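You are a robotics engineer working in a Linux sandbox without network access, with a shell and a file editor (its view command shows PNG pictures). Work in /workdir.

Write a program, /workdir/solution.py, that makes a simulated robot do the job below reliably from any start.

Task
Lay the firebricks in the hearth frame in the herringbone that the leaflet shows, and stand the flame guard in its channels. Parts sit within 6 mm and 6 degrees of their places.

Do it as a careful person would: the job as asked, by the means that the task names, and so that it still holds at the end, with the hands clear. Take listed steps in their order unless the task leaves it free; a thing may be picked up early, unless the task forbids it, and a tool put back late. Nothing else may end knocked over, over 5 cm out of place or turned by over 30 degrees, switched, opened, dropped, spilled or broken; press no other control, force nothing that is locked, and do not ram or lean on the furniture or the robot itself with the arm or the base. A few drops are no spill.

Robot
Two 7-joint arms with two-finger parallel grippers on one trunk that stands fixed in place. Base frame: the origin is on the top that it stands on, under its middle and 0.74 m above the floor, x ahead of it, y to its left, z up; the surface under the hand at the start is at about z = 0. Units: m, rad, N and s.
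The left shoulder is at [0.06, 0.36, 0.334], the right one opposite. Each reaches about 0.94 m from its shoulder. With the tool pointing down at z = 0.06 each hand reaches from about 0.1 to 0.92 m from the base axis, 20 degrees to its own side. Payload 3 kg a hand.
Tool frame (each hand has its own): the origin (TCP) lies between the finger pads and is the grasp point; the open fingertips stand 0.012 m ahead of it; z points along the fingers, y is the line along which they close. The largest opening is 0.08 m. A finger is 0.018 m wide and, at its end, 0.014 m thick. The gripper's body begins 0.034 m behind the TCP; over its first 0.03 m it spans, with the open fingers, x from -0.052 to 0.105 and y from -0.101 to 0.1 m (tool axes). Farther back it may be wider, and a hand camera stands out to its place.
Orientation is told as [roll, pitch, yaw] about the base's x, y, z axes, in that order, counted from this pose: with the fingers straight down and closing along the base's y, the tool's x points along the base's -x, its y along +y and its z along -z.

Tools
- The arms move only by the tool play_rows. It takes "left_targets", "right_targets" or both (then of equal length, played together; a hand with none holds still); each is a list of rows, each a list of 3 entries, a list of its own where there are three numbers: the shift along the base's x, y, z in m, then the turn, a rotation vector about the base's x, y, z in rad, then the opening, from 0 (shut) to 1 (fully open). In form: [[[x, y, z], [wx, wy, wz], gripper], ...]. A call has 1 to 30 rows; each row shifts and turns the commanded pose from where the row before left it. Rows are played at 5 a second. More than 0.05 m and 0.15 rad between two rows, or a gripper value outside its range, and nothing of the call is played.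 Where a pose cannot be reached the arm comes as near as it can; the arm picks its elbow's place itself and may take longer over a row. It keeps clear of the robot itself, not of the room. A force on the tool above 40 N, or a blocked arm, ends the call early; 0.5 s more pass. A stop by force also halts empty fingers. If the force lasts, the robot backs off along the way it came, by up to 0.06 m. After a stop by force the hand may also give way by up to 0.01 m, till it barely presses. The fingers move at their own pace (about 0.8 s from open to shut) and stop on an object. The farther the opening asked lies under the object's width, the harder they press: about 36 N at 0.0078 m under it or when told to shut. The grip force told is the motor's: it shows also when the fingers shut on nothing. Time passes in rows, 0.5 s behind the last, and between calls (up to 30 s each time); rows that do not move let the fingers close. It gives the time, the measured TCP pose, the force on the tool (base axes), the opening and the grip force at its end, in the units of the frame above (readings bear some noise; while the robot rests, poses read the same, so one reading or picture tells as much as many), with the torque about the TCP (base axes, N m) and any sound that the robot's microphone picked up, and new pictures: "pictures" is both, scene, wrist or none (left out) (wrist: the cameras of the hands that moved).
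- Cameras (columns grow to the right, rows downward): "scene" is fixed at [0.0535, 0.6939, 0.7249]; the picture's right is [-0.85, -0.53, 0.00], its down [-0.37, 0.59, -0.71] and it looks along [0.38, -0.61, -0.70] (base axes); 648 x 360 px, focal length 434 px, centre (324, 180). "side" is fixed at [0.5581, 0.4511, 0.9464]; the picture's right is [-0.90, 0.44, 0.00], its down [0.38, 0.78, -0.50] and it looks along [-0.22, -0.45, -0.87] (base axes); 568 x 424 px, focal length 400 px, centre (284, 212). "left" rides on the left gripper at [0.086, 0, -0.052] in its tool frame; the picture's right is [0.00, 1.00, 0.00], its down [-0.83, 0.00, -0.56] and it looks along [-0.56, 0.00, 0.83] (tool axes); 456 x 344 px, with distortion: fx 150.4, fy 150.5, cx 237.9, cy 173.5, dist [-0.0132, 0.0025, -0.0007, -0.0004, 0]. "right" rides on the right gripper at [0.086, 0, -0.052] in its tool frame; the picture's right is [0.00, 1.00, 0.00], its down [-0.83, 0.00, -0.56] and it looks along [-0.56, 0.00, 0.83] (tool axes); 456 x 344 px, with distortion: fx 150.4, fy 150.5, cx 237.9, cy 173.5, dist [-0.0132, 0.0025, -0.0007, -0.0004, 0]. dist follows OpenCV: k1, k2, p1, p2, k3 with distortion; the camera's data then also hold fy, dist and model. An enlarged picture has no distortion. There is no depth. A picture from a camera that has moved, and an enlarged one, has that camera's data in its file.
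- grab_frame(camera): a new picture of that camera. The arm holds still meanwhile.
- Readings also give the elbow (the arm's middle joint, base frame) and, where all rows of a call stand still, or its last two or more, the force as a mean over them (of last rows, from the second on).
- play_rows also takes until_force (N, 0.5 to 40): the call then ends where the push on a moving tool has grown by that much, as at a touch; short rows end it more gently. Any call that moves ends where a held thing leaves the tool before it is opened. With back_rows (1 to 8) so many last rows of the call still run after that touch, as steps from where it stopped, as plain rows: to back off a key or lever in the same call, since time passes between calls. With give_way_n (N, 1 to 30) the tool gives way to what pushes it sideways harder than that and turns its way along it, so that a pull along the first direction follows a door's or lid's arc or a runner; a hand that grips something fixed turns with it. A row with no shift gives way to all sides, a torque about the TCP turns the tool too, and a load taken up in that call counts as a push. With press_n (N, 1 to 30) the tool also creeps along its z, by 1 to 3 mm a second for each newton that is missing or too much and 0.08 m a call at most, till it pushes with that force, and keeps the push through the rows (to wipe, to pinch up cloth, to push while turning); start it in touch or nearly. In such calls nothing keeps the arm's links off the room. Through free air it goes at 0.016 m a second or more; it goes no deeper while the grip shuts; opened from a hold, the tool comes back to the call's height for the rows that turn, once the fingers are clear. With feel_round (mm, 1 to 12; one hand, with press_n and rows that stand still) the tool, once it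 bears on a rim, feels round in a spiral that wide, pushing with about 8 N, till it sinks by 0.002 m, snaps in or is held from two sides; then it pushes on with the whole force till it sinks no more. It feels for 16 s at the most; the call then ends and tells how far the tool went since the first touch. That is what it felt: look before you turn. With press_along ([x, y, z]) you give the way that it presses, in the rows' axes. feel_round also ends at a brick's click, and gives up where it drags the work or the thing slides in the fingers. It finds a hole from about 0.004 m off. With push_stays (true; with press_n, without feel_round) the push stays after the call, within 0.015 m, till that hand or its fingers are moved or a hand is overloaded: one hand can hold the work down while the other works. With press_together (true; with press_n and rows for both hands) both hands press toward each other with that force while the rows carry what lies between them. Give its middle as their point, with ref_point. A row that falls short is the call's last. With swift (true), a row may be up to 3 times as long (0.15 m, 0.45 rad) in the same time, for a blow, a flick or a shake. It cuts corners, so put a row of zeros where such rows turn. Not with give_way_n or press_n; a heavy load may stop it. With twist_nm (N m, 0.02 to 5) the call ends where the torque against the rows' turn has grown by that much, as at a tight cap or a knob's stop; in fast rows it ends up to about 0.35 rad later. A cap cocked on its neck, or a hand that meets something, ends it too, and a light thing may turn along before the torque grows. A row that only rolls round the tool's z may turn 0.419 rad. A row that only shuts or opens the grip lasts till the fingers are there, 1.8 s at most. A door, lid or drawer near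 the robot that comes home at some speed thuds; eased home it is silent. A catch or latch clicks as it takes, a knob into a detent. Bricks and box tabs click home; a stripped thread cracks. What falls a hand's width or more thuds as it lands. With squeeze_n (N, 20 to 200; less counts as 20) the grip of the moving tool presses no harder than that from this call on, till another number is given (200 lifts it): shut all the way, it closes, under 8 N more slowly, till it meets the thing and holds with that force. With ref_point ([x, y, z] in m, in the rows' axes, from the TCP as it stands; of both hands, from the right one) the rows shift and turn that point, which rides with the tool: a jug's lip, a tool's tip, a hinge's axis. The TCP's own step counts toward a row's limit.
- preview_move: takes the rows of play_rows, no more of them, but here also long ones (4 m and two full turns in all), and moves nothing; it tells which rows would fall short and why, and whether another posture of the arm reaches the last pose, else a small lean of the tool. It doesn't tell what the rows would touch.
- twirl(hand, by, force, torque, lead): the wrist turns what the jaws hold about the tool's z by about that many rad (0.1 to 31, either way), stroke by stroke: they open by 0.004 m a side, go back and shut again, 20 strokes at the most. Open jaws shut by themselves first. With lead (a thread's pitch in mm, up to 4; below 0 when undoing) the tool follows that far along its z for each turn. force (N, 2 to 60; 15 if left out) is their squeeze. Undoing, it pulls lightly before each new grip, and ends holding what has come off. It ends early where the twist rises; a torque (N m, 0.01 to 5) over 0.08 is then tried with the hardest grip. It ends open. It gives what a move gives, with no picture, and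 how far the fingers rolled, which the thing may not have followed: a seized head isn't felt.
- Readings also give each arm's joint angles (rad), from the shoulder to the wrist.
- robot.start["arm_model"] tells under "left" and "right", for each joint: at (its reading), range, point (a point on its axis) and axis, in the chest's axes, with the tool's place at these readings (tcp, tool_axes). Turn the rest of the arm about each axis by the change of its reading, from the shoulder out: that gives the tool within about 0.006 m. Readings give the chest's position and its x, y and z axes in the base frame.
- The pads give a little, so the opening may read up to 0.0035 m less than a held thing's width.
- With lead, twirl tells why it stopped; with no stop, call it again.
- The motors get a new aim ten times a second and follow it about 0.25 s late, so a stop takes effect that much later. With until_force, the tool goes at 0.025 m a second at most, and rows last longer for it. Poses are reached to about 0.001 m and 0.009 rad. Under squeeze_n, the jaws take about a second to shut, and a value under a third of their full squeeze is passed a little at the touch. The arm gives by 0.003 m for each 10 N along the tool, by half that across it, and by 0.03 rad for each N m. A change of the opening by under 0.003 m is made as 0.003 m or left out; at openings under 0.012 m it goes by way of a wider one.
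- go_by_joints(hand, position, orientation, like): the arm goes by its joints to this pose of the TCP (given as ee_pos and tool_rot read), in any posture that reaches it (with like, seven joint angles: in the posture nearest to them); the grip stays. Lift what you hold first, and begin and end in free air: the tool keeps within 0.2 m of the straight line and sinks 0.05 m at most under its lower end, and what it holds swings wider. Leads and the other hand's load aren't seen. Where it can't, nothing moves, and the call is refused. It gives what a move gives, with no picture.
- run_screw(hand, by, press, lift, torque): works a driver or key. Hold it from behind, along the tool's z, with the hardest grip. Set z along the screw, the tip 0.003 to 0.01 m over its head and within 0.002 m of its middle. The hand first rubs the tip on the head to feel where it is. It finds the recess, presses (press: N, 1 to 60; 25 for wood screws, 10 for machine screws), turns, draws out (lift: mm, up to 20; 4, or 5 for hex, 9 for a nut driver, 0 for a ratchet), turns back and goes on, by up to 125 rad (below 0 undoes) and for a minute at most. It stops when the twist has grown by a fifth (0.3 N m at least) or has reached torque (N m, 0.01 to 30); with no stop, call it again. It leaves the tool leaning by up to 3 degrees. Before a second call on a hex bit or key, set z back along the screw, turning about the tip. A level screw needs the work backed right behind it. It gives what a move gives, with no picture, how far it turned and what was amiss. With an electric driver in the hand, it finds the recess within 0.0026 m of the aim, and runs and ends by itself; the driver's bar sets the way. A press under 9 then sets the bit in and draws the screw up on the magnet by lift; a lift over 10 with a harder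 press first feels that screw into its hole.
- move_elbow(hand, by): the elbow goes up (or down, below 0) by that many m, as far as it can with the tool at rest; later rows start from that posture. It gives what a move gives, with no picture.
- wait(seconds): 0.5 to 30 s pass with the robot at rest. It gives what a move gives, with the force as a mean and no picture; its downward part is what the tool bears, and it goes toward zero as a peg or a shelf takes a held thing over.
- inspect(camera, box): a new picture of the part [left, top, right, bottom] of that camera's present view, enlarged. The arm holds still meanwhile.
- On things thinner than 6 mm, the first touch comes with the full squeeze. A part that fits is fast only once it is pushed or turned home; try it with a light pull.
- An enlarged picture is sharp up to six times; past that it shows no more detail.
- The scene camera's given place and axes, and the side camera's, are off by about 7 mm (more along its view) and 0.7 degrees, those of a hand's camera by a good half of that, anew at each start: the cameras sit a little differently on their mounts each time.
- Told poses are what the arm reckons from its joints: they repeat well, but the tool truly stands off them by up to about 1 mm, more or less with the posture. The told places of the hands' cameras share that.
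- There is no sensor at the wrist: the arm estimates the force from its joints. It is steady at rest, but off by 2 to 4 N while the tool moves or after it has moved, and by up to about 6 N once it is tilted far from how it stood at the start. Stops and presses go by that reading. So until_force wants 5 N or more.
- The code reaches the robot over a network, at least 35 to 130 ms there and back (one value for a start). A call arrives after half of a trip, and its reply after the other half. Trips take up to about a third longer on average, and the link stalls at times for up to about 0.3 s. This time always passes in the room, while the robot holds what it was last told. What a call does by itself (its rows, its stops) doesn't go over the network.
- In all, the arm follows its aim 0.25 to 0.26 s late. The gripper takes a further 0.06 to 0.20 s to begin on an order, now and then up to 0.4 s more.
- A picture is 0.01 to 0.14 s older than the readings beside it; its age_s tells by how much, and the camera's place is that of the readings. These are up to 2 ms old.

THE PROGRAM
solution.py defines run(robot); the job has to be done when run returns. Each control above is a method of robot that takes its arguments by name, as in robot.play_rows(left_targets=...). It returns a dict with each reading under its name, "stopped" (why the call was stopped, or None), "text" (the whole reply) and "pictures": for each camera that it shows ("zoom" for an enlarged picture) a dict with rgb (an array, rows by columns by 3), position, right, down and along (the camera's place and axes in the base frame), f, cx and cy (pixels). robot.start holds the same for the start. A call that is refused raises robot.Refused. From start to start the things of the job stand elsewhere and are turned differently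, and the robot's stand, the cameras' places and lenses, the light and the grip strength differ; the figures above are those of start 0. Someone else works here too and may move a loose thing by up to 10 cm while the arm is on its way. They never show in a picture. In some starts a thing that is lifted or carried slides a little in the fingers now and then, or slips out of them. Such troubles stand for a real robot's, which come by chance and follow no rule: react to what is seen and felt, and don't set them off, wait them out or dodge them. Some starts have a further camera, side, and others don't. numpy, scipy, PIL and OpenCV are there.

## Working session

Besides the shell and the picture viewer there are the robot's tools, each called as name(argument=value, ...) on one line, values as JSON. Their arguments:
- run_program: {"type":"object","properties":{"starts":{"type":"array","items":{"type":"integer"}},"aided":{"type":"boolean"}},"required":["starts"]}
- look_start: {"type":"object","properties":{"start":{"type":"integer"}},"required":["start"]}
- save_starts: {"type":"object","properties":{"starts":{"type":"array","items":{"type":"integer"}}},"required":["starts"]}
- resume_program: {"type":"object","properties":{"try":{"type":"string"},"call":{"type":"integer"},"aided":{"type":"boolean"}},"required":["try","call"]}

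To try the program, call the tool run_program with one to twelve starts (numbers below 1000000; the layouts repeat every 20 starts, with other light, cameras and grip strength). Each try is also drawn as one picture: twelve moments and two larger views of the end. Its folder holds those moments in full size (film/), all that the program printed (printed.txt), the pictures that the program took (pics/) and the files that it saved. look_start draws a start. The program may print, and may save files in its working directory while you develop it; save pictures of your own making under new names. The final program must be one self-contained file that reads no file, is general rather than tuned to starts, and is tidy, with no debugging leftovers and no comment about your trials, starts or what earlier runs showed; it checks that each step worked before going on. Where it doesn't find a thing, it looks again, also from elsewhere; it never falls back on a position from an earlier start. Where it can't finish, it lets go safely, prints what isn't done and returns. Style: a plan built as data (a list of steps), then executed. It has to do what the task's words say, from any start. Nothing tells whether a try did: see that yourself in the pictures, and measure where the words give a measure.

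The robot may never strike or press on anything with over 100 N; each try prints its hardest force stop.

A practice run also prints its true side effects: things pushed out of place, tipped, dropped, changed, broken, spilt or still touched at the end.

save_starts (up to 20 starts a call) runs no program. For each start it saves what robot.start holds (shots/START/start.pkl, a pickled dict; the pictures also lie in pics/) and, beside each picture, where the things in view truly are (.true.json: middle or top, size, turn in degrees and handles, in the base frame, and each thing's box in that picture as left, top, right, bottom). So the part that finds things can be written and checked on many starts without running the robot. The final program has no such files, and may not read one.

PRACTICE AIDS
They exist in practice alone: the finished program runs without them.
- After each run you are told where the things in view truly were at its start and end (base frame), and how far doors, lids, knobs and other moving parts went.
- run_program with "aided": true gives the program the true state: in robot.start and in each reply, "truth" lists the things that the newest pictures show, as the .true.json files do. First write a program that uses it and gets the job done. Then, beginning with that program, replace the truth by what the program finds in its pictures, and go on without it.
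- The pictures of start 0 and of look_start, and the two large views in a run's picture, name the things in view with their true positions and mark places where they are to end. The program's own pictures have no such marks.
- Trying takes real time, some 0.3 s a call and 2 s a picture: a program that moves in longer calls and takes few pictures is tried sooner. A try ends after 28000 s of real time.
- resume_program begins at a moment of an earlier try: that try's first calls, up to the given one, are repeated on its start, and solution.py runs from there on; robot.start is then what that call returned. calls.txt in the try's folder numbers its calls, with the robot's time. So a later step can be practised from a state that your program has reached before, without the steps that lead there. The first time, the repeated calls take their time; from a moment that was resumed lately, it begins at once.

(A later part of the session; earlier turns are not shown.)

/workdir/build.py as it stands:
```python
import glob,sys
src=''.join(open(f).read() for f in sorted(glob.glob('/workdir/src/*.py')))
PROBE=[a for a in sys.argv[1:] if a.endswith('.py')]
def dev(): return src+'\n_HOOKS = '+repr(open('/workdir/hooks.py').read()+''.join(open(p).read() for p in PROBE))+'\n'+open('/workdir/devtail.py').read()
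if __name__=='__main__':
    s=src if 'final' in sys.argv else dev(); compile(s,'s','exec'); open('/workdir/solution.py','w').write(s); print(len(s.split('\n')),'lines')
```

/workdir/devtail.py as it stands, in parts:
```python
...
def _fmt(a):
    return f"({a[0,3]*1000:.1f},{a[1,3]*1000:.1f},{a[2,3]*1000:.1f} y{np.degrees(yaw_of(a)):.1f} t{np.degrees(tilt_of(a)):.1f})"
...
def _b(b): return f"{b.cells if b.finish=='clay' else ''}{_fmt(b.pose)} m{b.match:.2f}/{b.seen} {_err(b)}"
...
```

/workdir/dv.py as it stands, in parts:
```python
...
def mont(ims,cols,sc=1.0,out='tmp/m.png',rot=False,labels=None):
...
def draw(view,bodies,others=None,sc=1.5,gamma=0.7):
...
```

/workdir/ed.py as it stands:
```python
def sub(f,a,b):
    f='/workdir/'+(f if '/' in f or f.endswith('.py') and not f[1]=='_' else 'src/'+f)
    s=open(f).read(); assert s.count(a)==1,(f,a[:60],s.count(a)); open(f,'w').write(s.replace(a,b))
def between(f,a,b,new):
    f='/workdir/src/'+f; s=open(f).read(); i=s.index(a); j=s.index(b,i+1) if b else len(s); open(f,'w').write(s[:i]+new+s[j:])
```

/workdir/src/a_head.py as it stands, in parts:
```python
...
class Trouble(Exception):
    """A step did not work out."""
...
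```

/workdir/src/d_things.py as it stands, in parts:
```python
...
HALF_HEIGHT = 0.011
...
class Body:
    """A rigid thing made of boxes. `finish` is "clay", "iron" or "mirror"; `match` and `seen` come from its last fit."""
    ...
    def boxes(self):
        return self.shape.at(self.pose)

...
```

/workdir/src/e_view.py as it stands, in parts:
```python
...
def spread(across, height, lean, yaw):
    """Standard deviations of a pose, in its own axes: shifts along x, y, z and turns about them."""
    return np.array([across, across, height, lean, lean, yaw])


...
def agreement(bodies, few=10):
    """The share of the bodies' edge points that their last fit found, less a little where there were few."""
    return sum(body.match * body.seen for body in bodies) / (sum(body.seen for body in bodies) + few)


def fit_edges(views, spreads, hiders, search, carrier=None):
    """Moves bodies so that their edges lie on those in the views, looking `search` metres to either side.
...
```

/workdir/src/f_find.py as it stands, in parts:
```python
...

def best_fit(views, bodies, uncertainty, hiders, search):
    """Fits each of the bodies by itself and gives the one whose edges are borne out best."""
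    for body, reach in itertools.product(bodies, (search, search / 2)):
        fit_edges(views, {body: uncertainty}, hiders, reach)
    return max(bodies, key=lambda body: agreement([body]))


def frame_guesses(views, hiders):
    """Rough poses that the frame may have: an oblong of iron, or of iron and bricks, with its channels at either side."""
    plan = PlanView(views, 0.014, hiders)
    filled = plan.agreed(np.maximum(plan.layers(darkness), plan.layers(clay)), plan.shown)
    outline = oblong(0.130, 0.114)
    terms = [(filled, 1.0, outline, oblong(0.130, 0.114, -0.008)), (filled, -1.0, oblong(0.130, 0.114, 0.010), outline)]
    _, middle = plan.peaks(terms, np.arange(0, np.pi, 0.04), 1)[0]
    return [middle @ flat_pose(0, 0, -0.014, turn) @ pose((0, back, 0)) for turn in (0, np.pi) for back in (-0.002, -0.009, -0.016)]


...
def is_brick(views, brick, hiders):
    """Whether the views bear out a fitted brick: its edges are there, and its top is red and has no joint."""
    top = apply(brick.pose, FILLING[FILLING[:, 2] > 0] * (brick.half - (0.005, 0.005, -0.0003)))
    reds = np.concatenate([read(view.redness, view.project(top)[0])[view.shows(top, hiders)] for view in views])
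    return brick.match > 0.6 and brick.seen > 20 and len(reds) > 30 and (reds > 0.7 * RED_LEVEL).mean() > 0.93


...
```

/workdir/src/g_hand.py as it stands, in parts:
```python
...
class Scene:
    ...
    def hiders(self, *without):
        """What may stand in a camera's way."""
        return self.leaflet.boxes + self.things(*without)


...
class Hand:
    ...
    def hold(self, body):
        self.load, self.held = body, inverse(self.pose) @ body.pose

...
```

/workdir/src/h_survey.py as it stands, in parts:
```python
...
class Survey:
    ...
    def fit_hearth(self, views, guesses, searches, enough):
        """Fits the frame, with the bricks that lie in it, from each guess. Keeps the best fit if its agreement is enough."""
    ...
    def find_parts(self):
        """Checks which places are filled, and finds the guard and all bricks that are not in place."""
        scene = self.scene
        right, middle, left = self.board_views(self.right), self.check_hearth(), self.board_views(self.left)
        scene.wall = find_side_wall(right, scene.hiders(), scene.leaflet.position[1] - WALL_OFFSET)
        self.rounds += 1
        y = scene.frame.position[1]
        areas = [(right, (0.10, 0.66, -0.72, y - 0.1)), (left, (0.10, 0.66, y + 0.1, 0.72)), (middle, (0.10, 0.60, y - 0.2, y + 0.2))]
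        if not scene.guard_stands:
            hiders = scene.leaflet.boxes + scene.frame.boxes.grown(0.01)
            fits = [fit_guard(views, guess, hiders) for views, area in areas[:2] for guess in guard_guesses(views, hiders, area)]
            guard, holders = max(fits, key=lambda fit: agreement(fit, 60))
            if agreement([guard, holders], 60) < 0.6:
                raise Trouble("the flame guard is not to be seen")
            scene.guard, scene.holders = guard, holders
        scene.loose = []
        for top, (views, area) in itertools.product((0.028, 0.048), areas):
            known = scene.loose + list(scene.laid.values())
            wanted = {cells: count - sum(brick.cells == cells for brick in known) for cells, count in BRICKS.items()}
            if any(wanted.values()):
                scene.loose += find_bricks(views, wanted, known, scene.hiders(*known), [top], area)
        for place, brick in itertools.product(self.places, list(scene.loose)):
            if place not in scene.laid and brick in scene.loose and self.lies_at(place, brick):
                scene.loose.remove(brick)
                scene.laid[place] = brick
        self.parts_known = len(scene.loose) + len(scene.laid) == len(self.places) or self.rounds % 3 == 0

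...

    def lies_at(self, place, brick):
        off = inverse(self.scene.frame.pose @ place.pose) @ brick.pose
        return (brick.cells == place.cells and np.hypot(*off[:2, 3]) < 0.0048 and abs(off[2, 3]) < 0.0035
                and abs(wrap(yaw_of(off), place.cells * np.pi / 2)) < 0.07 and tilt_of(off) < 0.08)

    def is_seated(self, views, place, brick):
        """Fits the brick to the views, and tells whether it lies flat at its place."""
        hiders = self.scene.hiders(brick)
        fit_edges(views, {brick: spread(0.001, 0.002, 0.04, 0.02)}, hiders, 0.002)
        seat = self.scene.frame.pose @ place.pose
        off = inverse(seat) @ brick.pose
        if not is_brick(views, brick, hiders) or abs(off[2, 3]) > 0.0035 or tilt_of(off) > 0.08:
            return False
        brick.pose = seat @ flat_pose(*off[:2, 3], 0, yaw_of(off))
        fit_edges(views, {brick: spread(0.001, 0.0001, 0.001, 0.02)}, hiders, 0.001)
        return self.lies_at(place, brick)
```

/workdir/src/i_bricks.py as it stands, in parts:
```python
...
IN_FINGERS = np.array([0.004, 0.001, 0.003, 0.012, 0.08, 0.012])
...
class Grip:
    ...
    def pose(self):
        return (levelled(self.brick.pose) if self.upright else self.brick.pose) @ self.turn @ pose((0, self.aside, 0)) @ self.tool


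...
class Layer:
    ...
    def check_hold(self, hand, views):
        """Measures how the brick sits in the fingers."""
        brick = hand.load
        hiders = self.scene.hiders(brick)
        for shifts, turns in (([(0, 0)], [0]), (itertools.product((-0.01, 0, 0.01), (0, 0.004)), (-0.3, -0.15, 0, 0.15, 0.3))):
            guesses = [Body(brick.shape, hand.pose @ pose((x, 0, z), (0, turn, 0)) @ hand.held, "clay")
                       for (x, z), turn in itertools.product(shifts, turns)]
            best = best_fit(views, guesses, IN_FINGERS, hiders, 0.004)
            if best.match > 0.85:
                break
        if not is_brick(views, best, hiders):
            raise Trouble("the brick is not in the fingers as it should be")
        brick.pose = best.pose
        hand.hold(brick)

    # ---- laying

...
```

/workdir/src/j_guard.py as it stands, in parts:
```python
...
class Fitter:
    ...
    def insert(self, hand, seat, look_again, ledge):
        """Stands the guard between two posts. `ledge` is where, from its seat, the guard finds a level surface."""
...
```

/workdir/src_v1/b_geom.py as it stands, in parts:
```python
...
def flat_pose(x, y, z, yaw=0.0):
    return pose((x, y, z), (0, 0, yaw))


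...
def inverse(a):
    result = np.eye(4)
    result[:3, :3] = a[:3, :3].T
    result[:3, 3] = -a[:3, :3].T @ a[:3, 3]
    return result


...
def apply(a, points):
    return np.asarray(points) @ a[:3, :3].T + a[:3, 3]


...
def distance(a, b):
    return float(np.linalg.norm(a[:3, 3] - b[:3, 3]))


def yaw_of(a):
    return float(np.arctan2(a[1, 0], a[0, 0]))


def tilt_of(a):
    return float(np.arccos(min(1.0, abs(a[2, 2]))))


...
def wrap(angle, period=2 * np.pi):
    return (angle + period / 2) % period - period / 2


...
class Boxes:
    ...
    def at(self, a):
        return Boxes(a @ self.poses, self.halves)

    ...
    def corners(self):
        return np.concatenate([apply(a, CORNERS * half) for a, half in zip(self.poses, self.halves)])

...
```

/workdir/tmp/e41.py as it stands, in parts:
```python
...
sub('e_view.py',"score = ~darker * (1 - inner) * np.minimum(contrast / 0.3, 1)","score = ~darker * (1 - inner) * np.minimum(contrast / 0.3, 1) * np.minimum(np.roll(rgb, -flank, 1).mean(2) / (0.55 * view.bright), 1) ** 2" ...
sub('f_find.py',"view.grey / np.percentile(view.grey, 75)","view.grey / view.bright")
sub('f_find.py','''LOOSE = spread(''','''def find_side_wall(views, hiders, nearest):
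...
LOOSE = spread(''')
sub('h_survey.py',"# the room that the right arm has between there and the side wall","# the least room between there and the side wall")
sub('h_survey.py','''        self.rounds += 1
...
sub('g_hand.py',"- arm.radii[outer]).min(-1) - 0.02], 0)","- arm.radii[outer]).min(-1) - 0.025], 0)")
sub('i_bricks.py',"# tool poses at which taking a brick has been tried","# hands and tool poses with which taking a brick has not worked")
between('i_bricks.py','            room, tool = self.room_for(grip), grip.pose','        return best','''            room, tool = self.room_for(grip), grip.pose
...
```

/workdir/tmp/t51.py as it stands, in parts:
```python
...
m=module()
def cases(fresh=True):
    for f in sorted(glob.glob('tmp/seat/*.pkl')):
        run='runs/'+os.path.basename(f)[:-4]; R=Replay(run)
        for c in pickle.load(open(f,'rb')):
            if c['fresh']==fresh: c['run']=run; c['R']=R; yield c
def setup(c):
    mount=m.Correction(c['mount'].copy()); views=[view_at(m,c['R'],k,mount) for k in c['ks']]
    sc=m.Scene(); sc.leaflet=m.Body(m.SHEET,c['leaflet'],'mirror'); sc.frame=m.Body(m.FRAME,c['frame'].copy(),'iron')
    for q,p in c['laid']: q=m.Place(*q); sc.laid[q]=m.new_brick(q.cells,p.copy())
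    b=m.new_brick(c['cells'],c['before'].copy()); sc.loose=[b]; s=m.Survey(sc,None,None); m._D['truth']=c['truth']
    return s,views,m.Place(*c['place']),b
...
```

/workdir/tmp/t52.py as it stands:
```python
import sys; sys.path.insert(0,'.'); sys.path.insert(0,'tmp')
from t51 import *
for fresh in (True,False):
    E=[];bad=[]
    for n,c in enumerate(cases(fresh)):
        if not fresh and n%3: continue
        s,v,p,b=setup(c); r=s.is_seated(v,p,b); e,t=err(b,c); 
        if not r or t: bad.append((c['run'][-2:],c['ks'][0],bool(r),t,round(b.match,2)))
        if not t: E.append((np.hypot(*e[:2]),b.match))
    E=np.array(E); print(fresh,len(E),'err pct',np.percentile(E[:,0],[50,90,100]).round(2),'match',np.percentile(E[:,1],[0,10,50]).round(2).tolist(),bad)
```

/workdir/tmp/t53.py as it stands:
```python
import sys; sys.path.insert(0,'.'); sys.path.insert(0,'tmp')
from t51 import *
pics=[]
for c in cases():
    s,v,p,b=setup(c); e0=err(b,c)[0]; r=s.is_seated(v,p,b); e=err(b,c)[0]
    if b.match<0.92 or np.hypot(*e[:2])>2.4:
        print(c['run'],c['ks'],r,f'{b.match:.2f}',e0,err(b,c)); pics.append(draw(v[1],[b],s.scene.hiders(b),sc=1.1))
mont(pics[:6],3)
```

View /workdir/tmp/m.png

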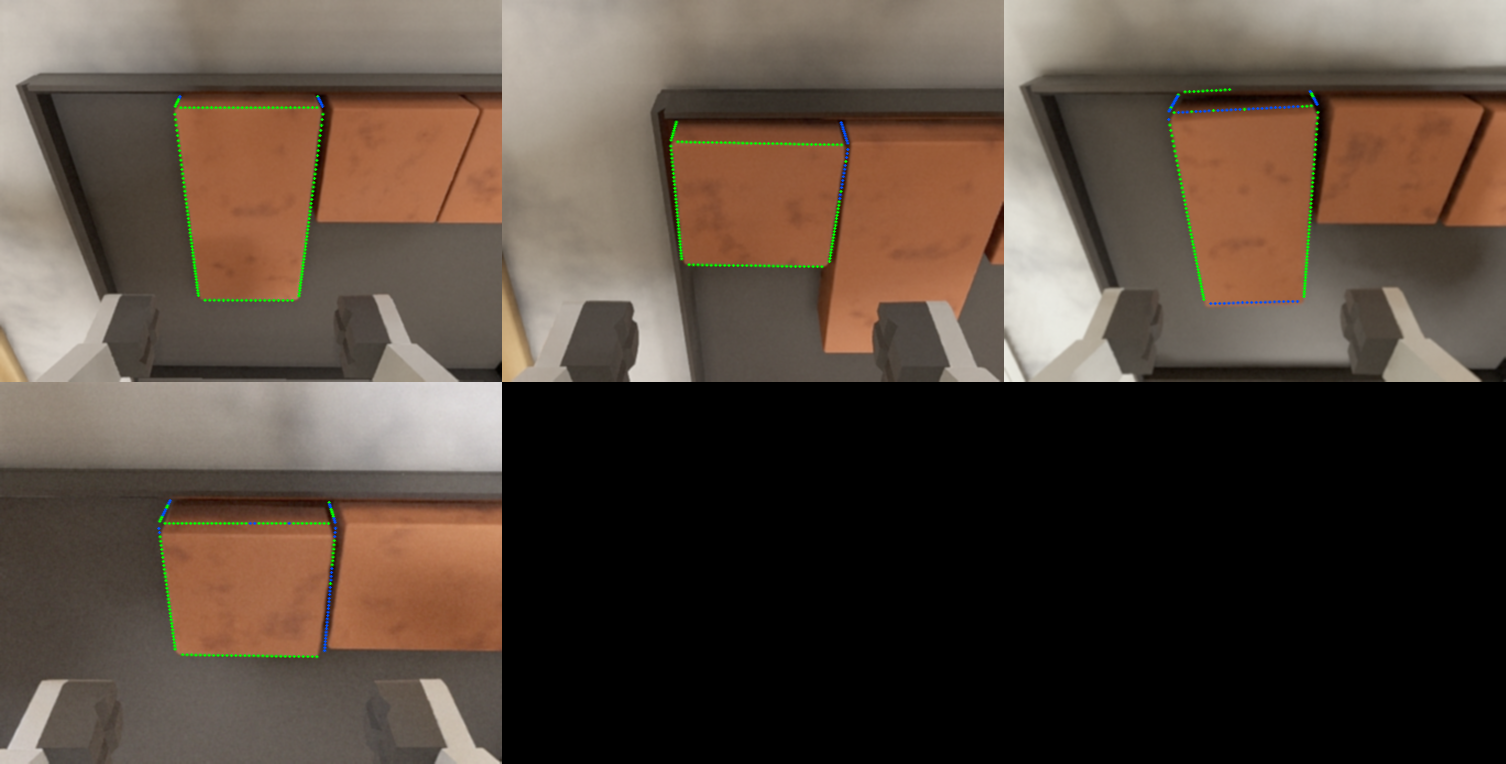

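```bash
cd /workdir && sed -n 28,48p runs/018_start33/out.txt | cut -c1-190; grep -n "^\[1[234][0-9]\]" runs/018_start27/out.txt | cut -c1-190
```

```text
[77] follow_hearth (331.5,-25.1,0.7 y177.9 t0.0) m0.96/175 err[ 3.2 -0.   0.7] -0.1/0.0 0s
[77] aim [ 0.  -0.8] free [0. 0. 0.] 0s
[86] let_in drop 0.5 miss [-1.2  0.2 -0.3] [-4.8 -4.   0.3] F[-3.6, -0.6, 1.2] 7s
[90] follow_hearth (332.0,-25.0,0.8 y178.0 t0.0) m0.80/194 err[3.7 0.  0.8] -0.0/0.0 0s
[90] is_seated True off(1.7,-0.8,-0.0 y-0.1 t0.0) 2(407.9,48.2,15.7 y177.9 t0.0) m0.92/305 err[-0.1  1.2  0.7] -0.1/0.0 0s
[90] lay ==== the square brick at column 3, row 1
[90] choose left cost 0.05 room 14.0 brick (491.1,172.6,19.9 y-11.5 t1.3) tool (0.0,0.0,15.0 y180.0 t0.0) aside 0 0s
[99] take True opening 0.048 q[ 1.   0.4 -0.5  2.5  0.6  0.4 -0.2] 8s
[101] check_hold tool-in-brick (0.0,0.2,14.1 y179.3 t1.4) 1(490.6,171.9,54.4 y-12.3 t0.2) m1.00/308 err[0.6 0.9 0.4] 0.7/0.2 0s
[105] check_hold tool-in-brick (1.0,0.2,13.8 y179.4 t0.8) 1(334.5,50.5,44.0 y-91.8 t1.4) m1.00/308 err[0.5 1.5 0. ] 0.2/1.4 0s
[105] follow_hearth (330.5,-23.6,1.6 y177.9 t0.2) m0.92/233 err[2.2 1.4 1.6] -0.1/0.2 0s
[105] aim [ 1.1 -0.8] free [-1.  0.  0.] 0s
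[114] let_in drop 11.5 miss [-0.7  0.1  0.2] [-0.6 -0.9  1.5] F[0.4, -0.3, -1.3] 7s
[118] follow_hearth (330.5,-23.8,1.6 y177.9 t0.3) m0.95/155 err[2.3 1.2 1.6] -0.1/0.3 0s
[118] is_seated False off(1.2,0.5,0.8 y91.2 t4.8) 1(332.1,50.8,17.5 y-90.9 t4.7) m0.85/216 err[0.1 4.8 2.5] 1.1/4.7 0s
[118] bring TROUBLE the brick does not lie flat at its place
[118] lay TROUBLE the brick does not lie flat at its place
[123] swing True left -> [-0.1 -0.7  0.1  2.4  0.   1.4 -0. ] off 0.006 3s
[127] find_frame (328.5,-27.2,-0.2 y177.1 t0.0) m0.99/214 err[ 0.  -2.2 -0.2] -0.9/0.0 6s
[143] follow_hearth (327.9,-26.4,0.4 y177.2 t0.1) m1.00/530 err[-0.5 -1.4  0.3] -0.8/0.1 0s
[143] is_seated True off(-1.0,-1.0,0.0 y-0.1 t0.0) 2(407.5,45.8,15.5 y177.2 t0.1) m0.98/245 err[-0.5 -1.2  0.5] -0.8/0.1 0s
45:[126] take True opening 0.0482 q[ 0.7  1.   0.6  1.4 -0.6  1.  -3.2] 8s
46:[128] check_hold tool-in-brick (-0.4,0.7,16.2 y179.9 t0.5) 2(342.8,-309.4,54.1 y91.1 t0.5) m0.98/325 err[0.8 0.6 0.1] 0.1/0.5 0s
47:[132] check_hold tool-in-brick (0.4,0.6,15.5 y-179.9 t0.3) 2(400.4,-92.2,44.1 y98.9 t0.2) m0.98/325 err[ 0.4 -0.2  0.1] -0.1/0.2 0s
48:[132] follow_hearth (343.8,-51.7,0.3 y8.6 t0.1) m0.65/260 err[ 0.5 -0.8  0.3] 0.6/0.1 0s
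49:[132] aim [ 0.4 -0.8] free [1.  0.1 0. ] 0s
50:[141] let_in drop 9.0 miss [ 0.8 -0.  -0.4] [-1.8  0.4 -6. ] F[-1.6, 0.9, -2.4] 7s
51:[145] follow_hearth (344.1,-52.5,0.1 y8.6 t0.1) m0.63/203 err[ 0.7 -1.6  0.1] 0.6/0.1 0s
52:[145] is_seated True off(0.1,-1.6,-0.0 y2.9 t0.0) 2(402.5,-94.1,15.2 y101.5 t0.1) m0.81/259 err[ 1.5 -3.1  0.2] 0.5/0.1 0s
53:[145] lay ==== the square brick at column 5, row 1
54:[145] choose left cost 0.10 room 9.8 brick (425.7,-325.2,18.6 y-178.8 t2.8) tool (0.0,0.0,15.0 y180.0 t0.0) aside 0 0s
```

```bash
cd /workdir && cat > tmp/t54.py <<'E'
import sys; sys.path.insert(0,'.'); sys.path.insert(0,'tmp')
from t51 import *
pics=[];E=[]
rng=np.random.default_rng(0)
for c in cases():
    s,v,p,b=setup(c); f=s.scene.frame
    t=next(t for t in c['truth'] if t['name']=='hearth frame')
    ok=s.fit_hearth(v,[f.pose],(0.004,),0.0); f=s.scene.frame
    e=(m.apply(f.pose,(0,0.009,0.015))-t['centre'])*1000; E.append((np.hypot(*e[:2]),e[2],f.match))
    if f.match<0.75 or np.hypot(*e[:2])>2.6:
        print(c['run'],c['ks'],f'{f.match:.2f}/{f.seen}',e); pics.append(draw(v[0],[f],s.scene.hiders(f),sc=1.2,gamma=0.55))
E=np.array(E); print(np.percentile(E,[0,10,50,90,100],axis=0).T.round(2).tolist())
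if pics: mont(pics[::max(1,len(pics)//6)][:6],3)
E
python tmp/t54.py
```

```text
runs/018_start22 [147, 148] 0.59/203 [-0.9  1.5 -0.4]
runs/018_start22 [309, 310] 0.66/79 [-0.5  0.3 -0.4]
runs/018_start22 [642, 643] 0.64/106 [-1.1  0.9 -0.6]
runs/018_start24 [87, 88] 0.96/162 [-2.2 -2.9  0.1]
runs/018_start24 [305, 306] 0.72/81 [-1.1  0.8  0.1]
runs/018_start27 [143, 144] 0.50/203 [ 0.2 -0.  -0. ]
runs/018_start27 [694, 695] 0.45/110 [-1.3 -0.3 -0.6]
runs/018_start28 [236, 237] 0.63/103 [ 0.6  0.6 -0.5]
runs/018_start28 [569, 570] 0.61/113 [ 0.3  1.  -0.9]
runs/018_start31 [408, 409] 0.67/43 [-0.9  0.3  0.8]
runs/018_start31 [608, 609] 0.58/202 [ 0.7 -0.5 -0.3]
runs/018_start31 [636, 637] 0.68/82 [-0.2 -0.8 -0.6]
runs/018_start33 [88, 89] 0.80/194 [3.7 0.  0.8]
runs/018_start33 [233, 234] 0.71/68 [0.6 1.6 0.2]
runs/018_start33 [333, 334] 0.72/170 [-0.4 -0.   0.9]
runs/018_start33 [497, 498] 0.71/224 [-0.6  0.7  0.3]
[[0.18, 0.5, 1.07, 2.08, 3.69], [-0.89, -0.61, -0.01, 0.5, 1.51], [0.45, 0.66, 0.95, 1.0, 1.0]]
```

View /workdir/tmp/m.png

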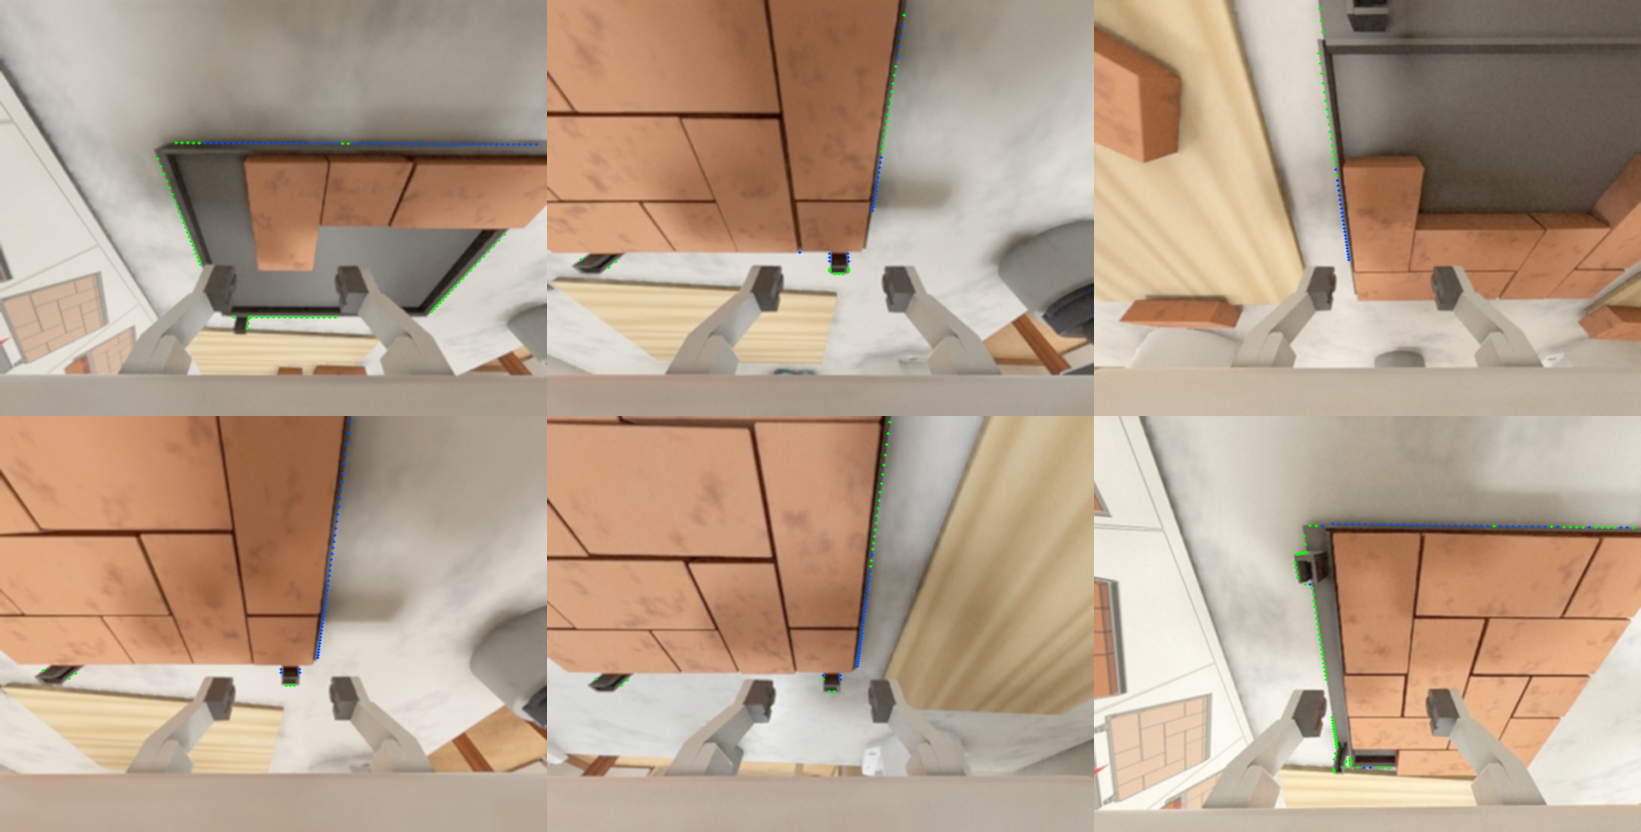

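```bash
cd /workdir && python - <<'E'
from ed import *
between('f_find.py','def best_fit(','def frame_guesses(','''def refit(views, body, other_poses, uncertainty, hiders, search):
    """Fits the body from where it is thought to be. Unless that is borne out well, it tries the other poses too and keeps the best fit."""
    fits = []
    for guess in (body.pose, *other_poses):
        fits.append(Body(body.shape, guess, body.finish))
        for reach in (search, search / 2):
            fit_edges(views, {fits[-1]: uncertainty}, hiders, reach)
        if fits[0].match > 0.95:
            break
    best = max(fits, key=lambda fit: agreement([fit]))
    body.pose, body.match, body.seen = best.pose, best.match, best.seen


''')
between('i_bricks.py','''        hiders = self.scene.hiders(brick)
        for shifts''','''        hand.hold(brick)

''','''        hiders = self.scene.hiders(brick)
        slid = [hand.pose @ pose((x, 0, z), (0, turn, 0)) @ hand.held
                for x, z, turn in itertools.product((-0.01, 0, 0.01), (0, 0.004), (-0.3, -0.15, 0, 0.15, 0.3))]
        refit(views, brick, slid, IN_FINGERS, hiders, 0.004)
        if not is_brick(views, brick, hiders):
            raise Trouble("the brick is not in the fingers as it should be")
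''')
between('h_survey.py','    def lies_at(','','''    def is_seated(self, views, place, brick):
        """Fits the brick to the views, and tells whether it lies flat at its place."""
        hiders, seat = self.scene.hiders(brick), self.scene.frame.pose @ place.pose
        x, y, _ = 0.15 * brick.half
        leaning = [seat @ pose((0, 0, lift), 0.15 * np.array(axis)) for lift, axis in (
            (0, (0, 0, 0)), (y, (1, 0, 0)), (y, (-1, 0, 0)), (x, (0, 1, 0)), (x, (0, -1, 0)))]
        refit(views, brick, leaning, spread(0.001, 0.002, 0.04, 0.02), hiders, 0.002)
        off = inverse(seat) @ brick.pose
        if not is_brick(views, brick, hiders) or abs(off[2, 3]) > 0.0035 or tilt_of(off) > 0.07:
            return False
        brick.pose = seat @ flat_pose(*off[:2, 3], 0, yaw_of(off))
        fit_edges(views, {brick: spread(0.001, 0.0001, 0.001, 0.02)}, hiders, 0.001)
        off = inverse(seat) @ brick.pose
        return np.hypot(*off[:2, 3]) < 0.005 and abs(wrap(yaw_of(off), place.cells * np.pi / 2)) < 0.08


''')
sub('h_survey.py','''            if place not in scene.laid and brick in scene.loose and self.lies_at(place, brick):
                scene.loose.remove(brick)
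                scene.laid[place] = brick
''','''            if (place not in scene.laid and brick.cells == place.cells and distance(brick.pose, scene.frame.pose @ place.pose) < 0.012
                    and self.is_seated(middle, place, brick)):
                scene.loose.remove(brick)
                scene.laid[place] = brick
''')
E
grep -n best_fit src/*.py hooks.py; python tmp/t52.py; python tmp/t53.py
```

```text
True 71 err pct [1.  2.  3.8] match [0.83, 0.98, 1.0] [('27', 218, False, 10, 0.94), ('33', 116, False, 0, 0.87)]
False 127 err pct [1.1 2.1 3. ] match [0.93, 0.99, 1.0] [('28', 677, False, 0, 1.0)]
runs/018_start24 [143, 144] True 0.99 [-1.5 -0.8  0.5] (array([-2.1, -1.3,  0.6]), 0)
runs/018_start24 [171, 172] True 0.93 [-1.7 -1.1  0.8] (array([-2.5, -0.6,  0.8]), 0)
runs/018_start27 [143, 144] True 0.83 [ 0.2 -3.4  0.4] (array([ 1.3, -2. ,  0.2]), 0)
runs/018_start33 [88, 89] True 0.85 [1.2 1.  0.7] (array([3.1, 1.1, 0.7]), 0)
runs/018_start33 [116, 117] False 0.87 [0.2 6.2 1.7] (array([-0.2,  3.8,  1.4]), 0)
```

```bash
cd /workdir && cat > tmp/t55.py <<'E'
import sys; sys.path.insert(0,'.'); sys.path.insert(0,'tmp')
from t51 import *
Z=[]
for c in cases(False):
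    if c['run'].endswith('28') and c['ks'][0]==677:
        s,v,p,b=setup(c); seat=s.scene.frame.pose@p.pose
        m.refit(v,b,[],m.spread(0.001, 0.002, 0.04, 0.02),s.scene.hiders(b),0.002)
        print(p,m._fmt(m.inverse(seat)@b.pose),m._b(b),m._b(s.scene.frame))
E
python tmp/t55.py
```

```text
the long brick at column 1, row 1 (-1.7,-2.3,0.2 y179.5 t1.3) 2(446.2,-123.6,14.1 y-82.7 t1.3) m1.00/172 err[ 1.2 -0.6 -0.9] -0.7/1.3 (359.2,-58.2,-1.1 y97.8 t0.1) m0.00/0 err[ 0.3  0.6 -1. ] -0.2/0.1
the square brick at column 3, row 1 (-0.5,-2.3,-0.6 y-90.2 t0.5) 1(435.8,-48.1,13.3 y7.6 t0.5) m1.00/139 err[ 1.8  1.9 -1.7] 0.6/0.5 (359.2,-58.2,-1.1 y97.8 t0.1) m0.00/0 err[ 0.3  0.6 -1. ] -0.2/0.1
the long brick at column 4, row 1 (-2.2,-1.4,-0.5 y179.8 t0.6) 2(403.9,-0.2,13.3 y7.6 t0.6) m1.00/128 err[ 0.9  1.8 -1.7] 0.6/0.6 (359.2,-58.2,-1.1 y97.8 t0.1) m0.00/0 err[ 0.3  0.6 -1. ] -0.2/0.1
the square brick at column 5, row 1 (1.5,-2.6,-0.1 y89.9 t0.2) 1(422.3,53.0,13.7 y-172.3 t0.2) m1.00/91 err[ 0.3  2.  -1.3] 0.7/0.2 (359.2,-58.2,-1.1 y97.8 t0.1) m0.00/0 err[ 0.3  0.6 -1. ] -0.2/0.1
the long brick at column 5, row 2 (-2.1,-1.3,0.4 y0.1 t0.4) 2(347.5,42.5,14.3 y-172.1 t0.5) m0.99/193 err[-0.5  1.5 -0.7] -0.1/0.5 (359.2,-58.2,-1.1 y97.8 t0.1) m0.00/0 err[ 0.3  0.6 -1. ] -0.2/0.1
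the long brick at column 2, row 2 (0.8,-1.8,0.1 y-0.8 t0.6) 2(389.1,-78.5,14.1 y97.0 t0.7) m0.99/237 err[ 0.1  0.5 -0.9] -0.0/0.7 (359.2,-58.2,-1.1 y97.8 t0.1) m0.00/0 err[ 0.3  0.6 -1. ] -0.2/0.1
the long brick at column 1, row 2 (-2.8,0.1,0.1 y-0.3 t0.5) 2(375.6,-157.0,14.1 y-172.5 t0.6) m1.00/212 err[ 0.6  1.  -0.9] -0.5/0.6 (359.2,-58.2,-1.1 y97.8 t0.1) m0.00/0 err[ 0.3  0.6 -1. ] -0.2/0.1
the long brick at column 2, row 3 (0.9,-0.6,0.0 y-179.9 t0.2) 2(315.5,-114.0,14.1 y8.0 t0.2) m1.00/244 err[ 0.5  0.  -0.9] -0.0/0.2 (359.2,-58.2,-1.1 y97.8 t0.1) m0.00/0 err[ 0.3  0.6 -1. ] -0.2/0.1
the long brick at column 3, row 3 (1.5,-1.1,-0.6 y179.8 t0.3) 2(331.9,-35.1,13.4 y-82.4 t0.4) m1.00/221 err[ 0.9  0.9 -1.6] 0.6/0.4 (359.2,-58.2,-1.1 y97.8 t0.1) m0.00/0 err[ 0.3  0.6 -1. ] -0.2/0.1
the square brick at column 3, row 4 (0.7,-0.9,-1.1 y90.0 t0.2) 1(285.7,-67.5,13.0 y-172.2 t0.1) m1.00/154 err[-0.3  0.5 -2. ] -0.2/0.1 (359.2,-58.2,-1.1 y97.8 t0.1) m0.00/0 err[ 0.3  0.6 -1. ] -0.2/0.1
the long brick at column 4, row 4 (2.0,1.2,-1.5 y179.4 t1.3) 2(273.2,7.8,12.5 y-82.8 t1.2) m0.62/185 err[-2.8  1.8 -2.5] 0.2/1.2 (359.2,-58.2,-1.1 y97.8 t0.1) m0.00/0 err[ 0.3  0.6 -1. ] -0.2/0.1
```

```bash
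cd /workdir && cat > tmp/t55.py <<'E'
import sys; sys.path.insert(0,'.'); sys.path.insert(0,'tmp')
from t51 import *
for c in cases(False):
    if c['run'].endswith('28') and c['ks'][0]==677 and c['place'][:2]==(3,3):
        s,v,p,b=setup(c); seat=s.scene.frame.pose@p.pose
        r=s.is_seated(v,p,b)
        print(r,p,m._fmt(m.inverse(seat)@b.pose),m._b(b))
        mont([draw(x,[b],s.scene.hiders(b),sc=1.6) for x in v[1::2]],2)
E
python tmp/t55.py
```

```text
False the long brick at column 4, row 4 (1.3,-1.6,0.2 y-0.6 t4.4) 2(276.1,7.5,14.2 y97.2 t4.4) m1.00/210 err[ 0.1  1.5 -0.8] 0.2/4.4
```

```bash
cd /workdir && python - <<'E'
from ed import *
sub('h_survey.py',"abs(off[2, 3]) > 0.0035 or tilt_of(off) > 0.07:","brick.shape.at(off).corners()[:, 2].max() > HALF_HEIGHT + 0.0048:")
E
cat > tmp/t55.py <<'E'
import sys; sys.path.insert(0,'.'); sys.path.insert(0,'tmp')
from t51 import *
f=m.refit; box=[]
def g(v,b,*a): f(v,b,*a); box.append(b.boxes.corners()[:,2].max())
m.refit=g
for fresh in (True,False):
  R=[]
  for n,c in enumerate(cases(fresh)):
    if not fresh and n%2: continue
    s,v,p,b=setup(c); r=s.is_seated(v,p,b); R.append(round(1000*(box[-1]-(s.scene.frame.pose@p.pose)[2,3]-0.011),1))
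  print(np.sort(R)[-10:])
E
python tmp/t55.py
```

```text
[0.4 0.5 0.5 0.6 0.8 1.  2.  2.1 2.6 7.2]
[2.3 2.3 2.4 2.7 2.8 2.8 2.8 3.  3.  3.9]
```

```bash
cd /workdir && sed -i 's/HALF_HEIGHT + 0.0048:/HALF_HEIGHT + 0.005:/' src/h_survey.py && python build.py
```

```text
1883 lines
```

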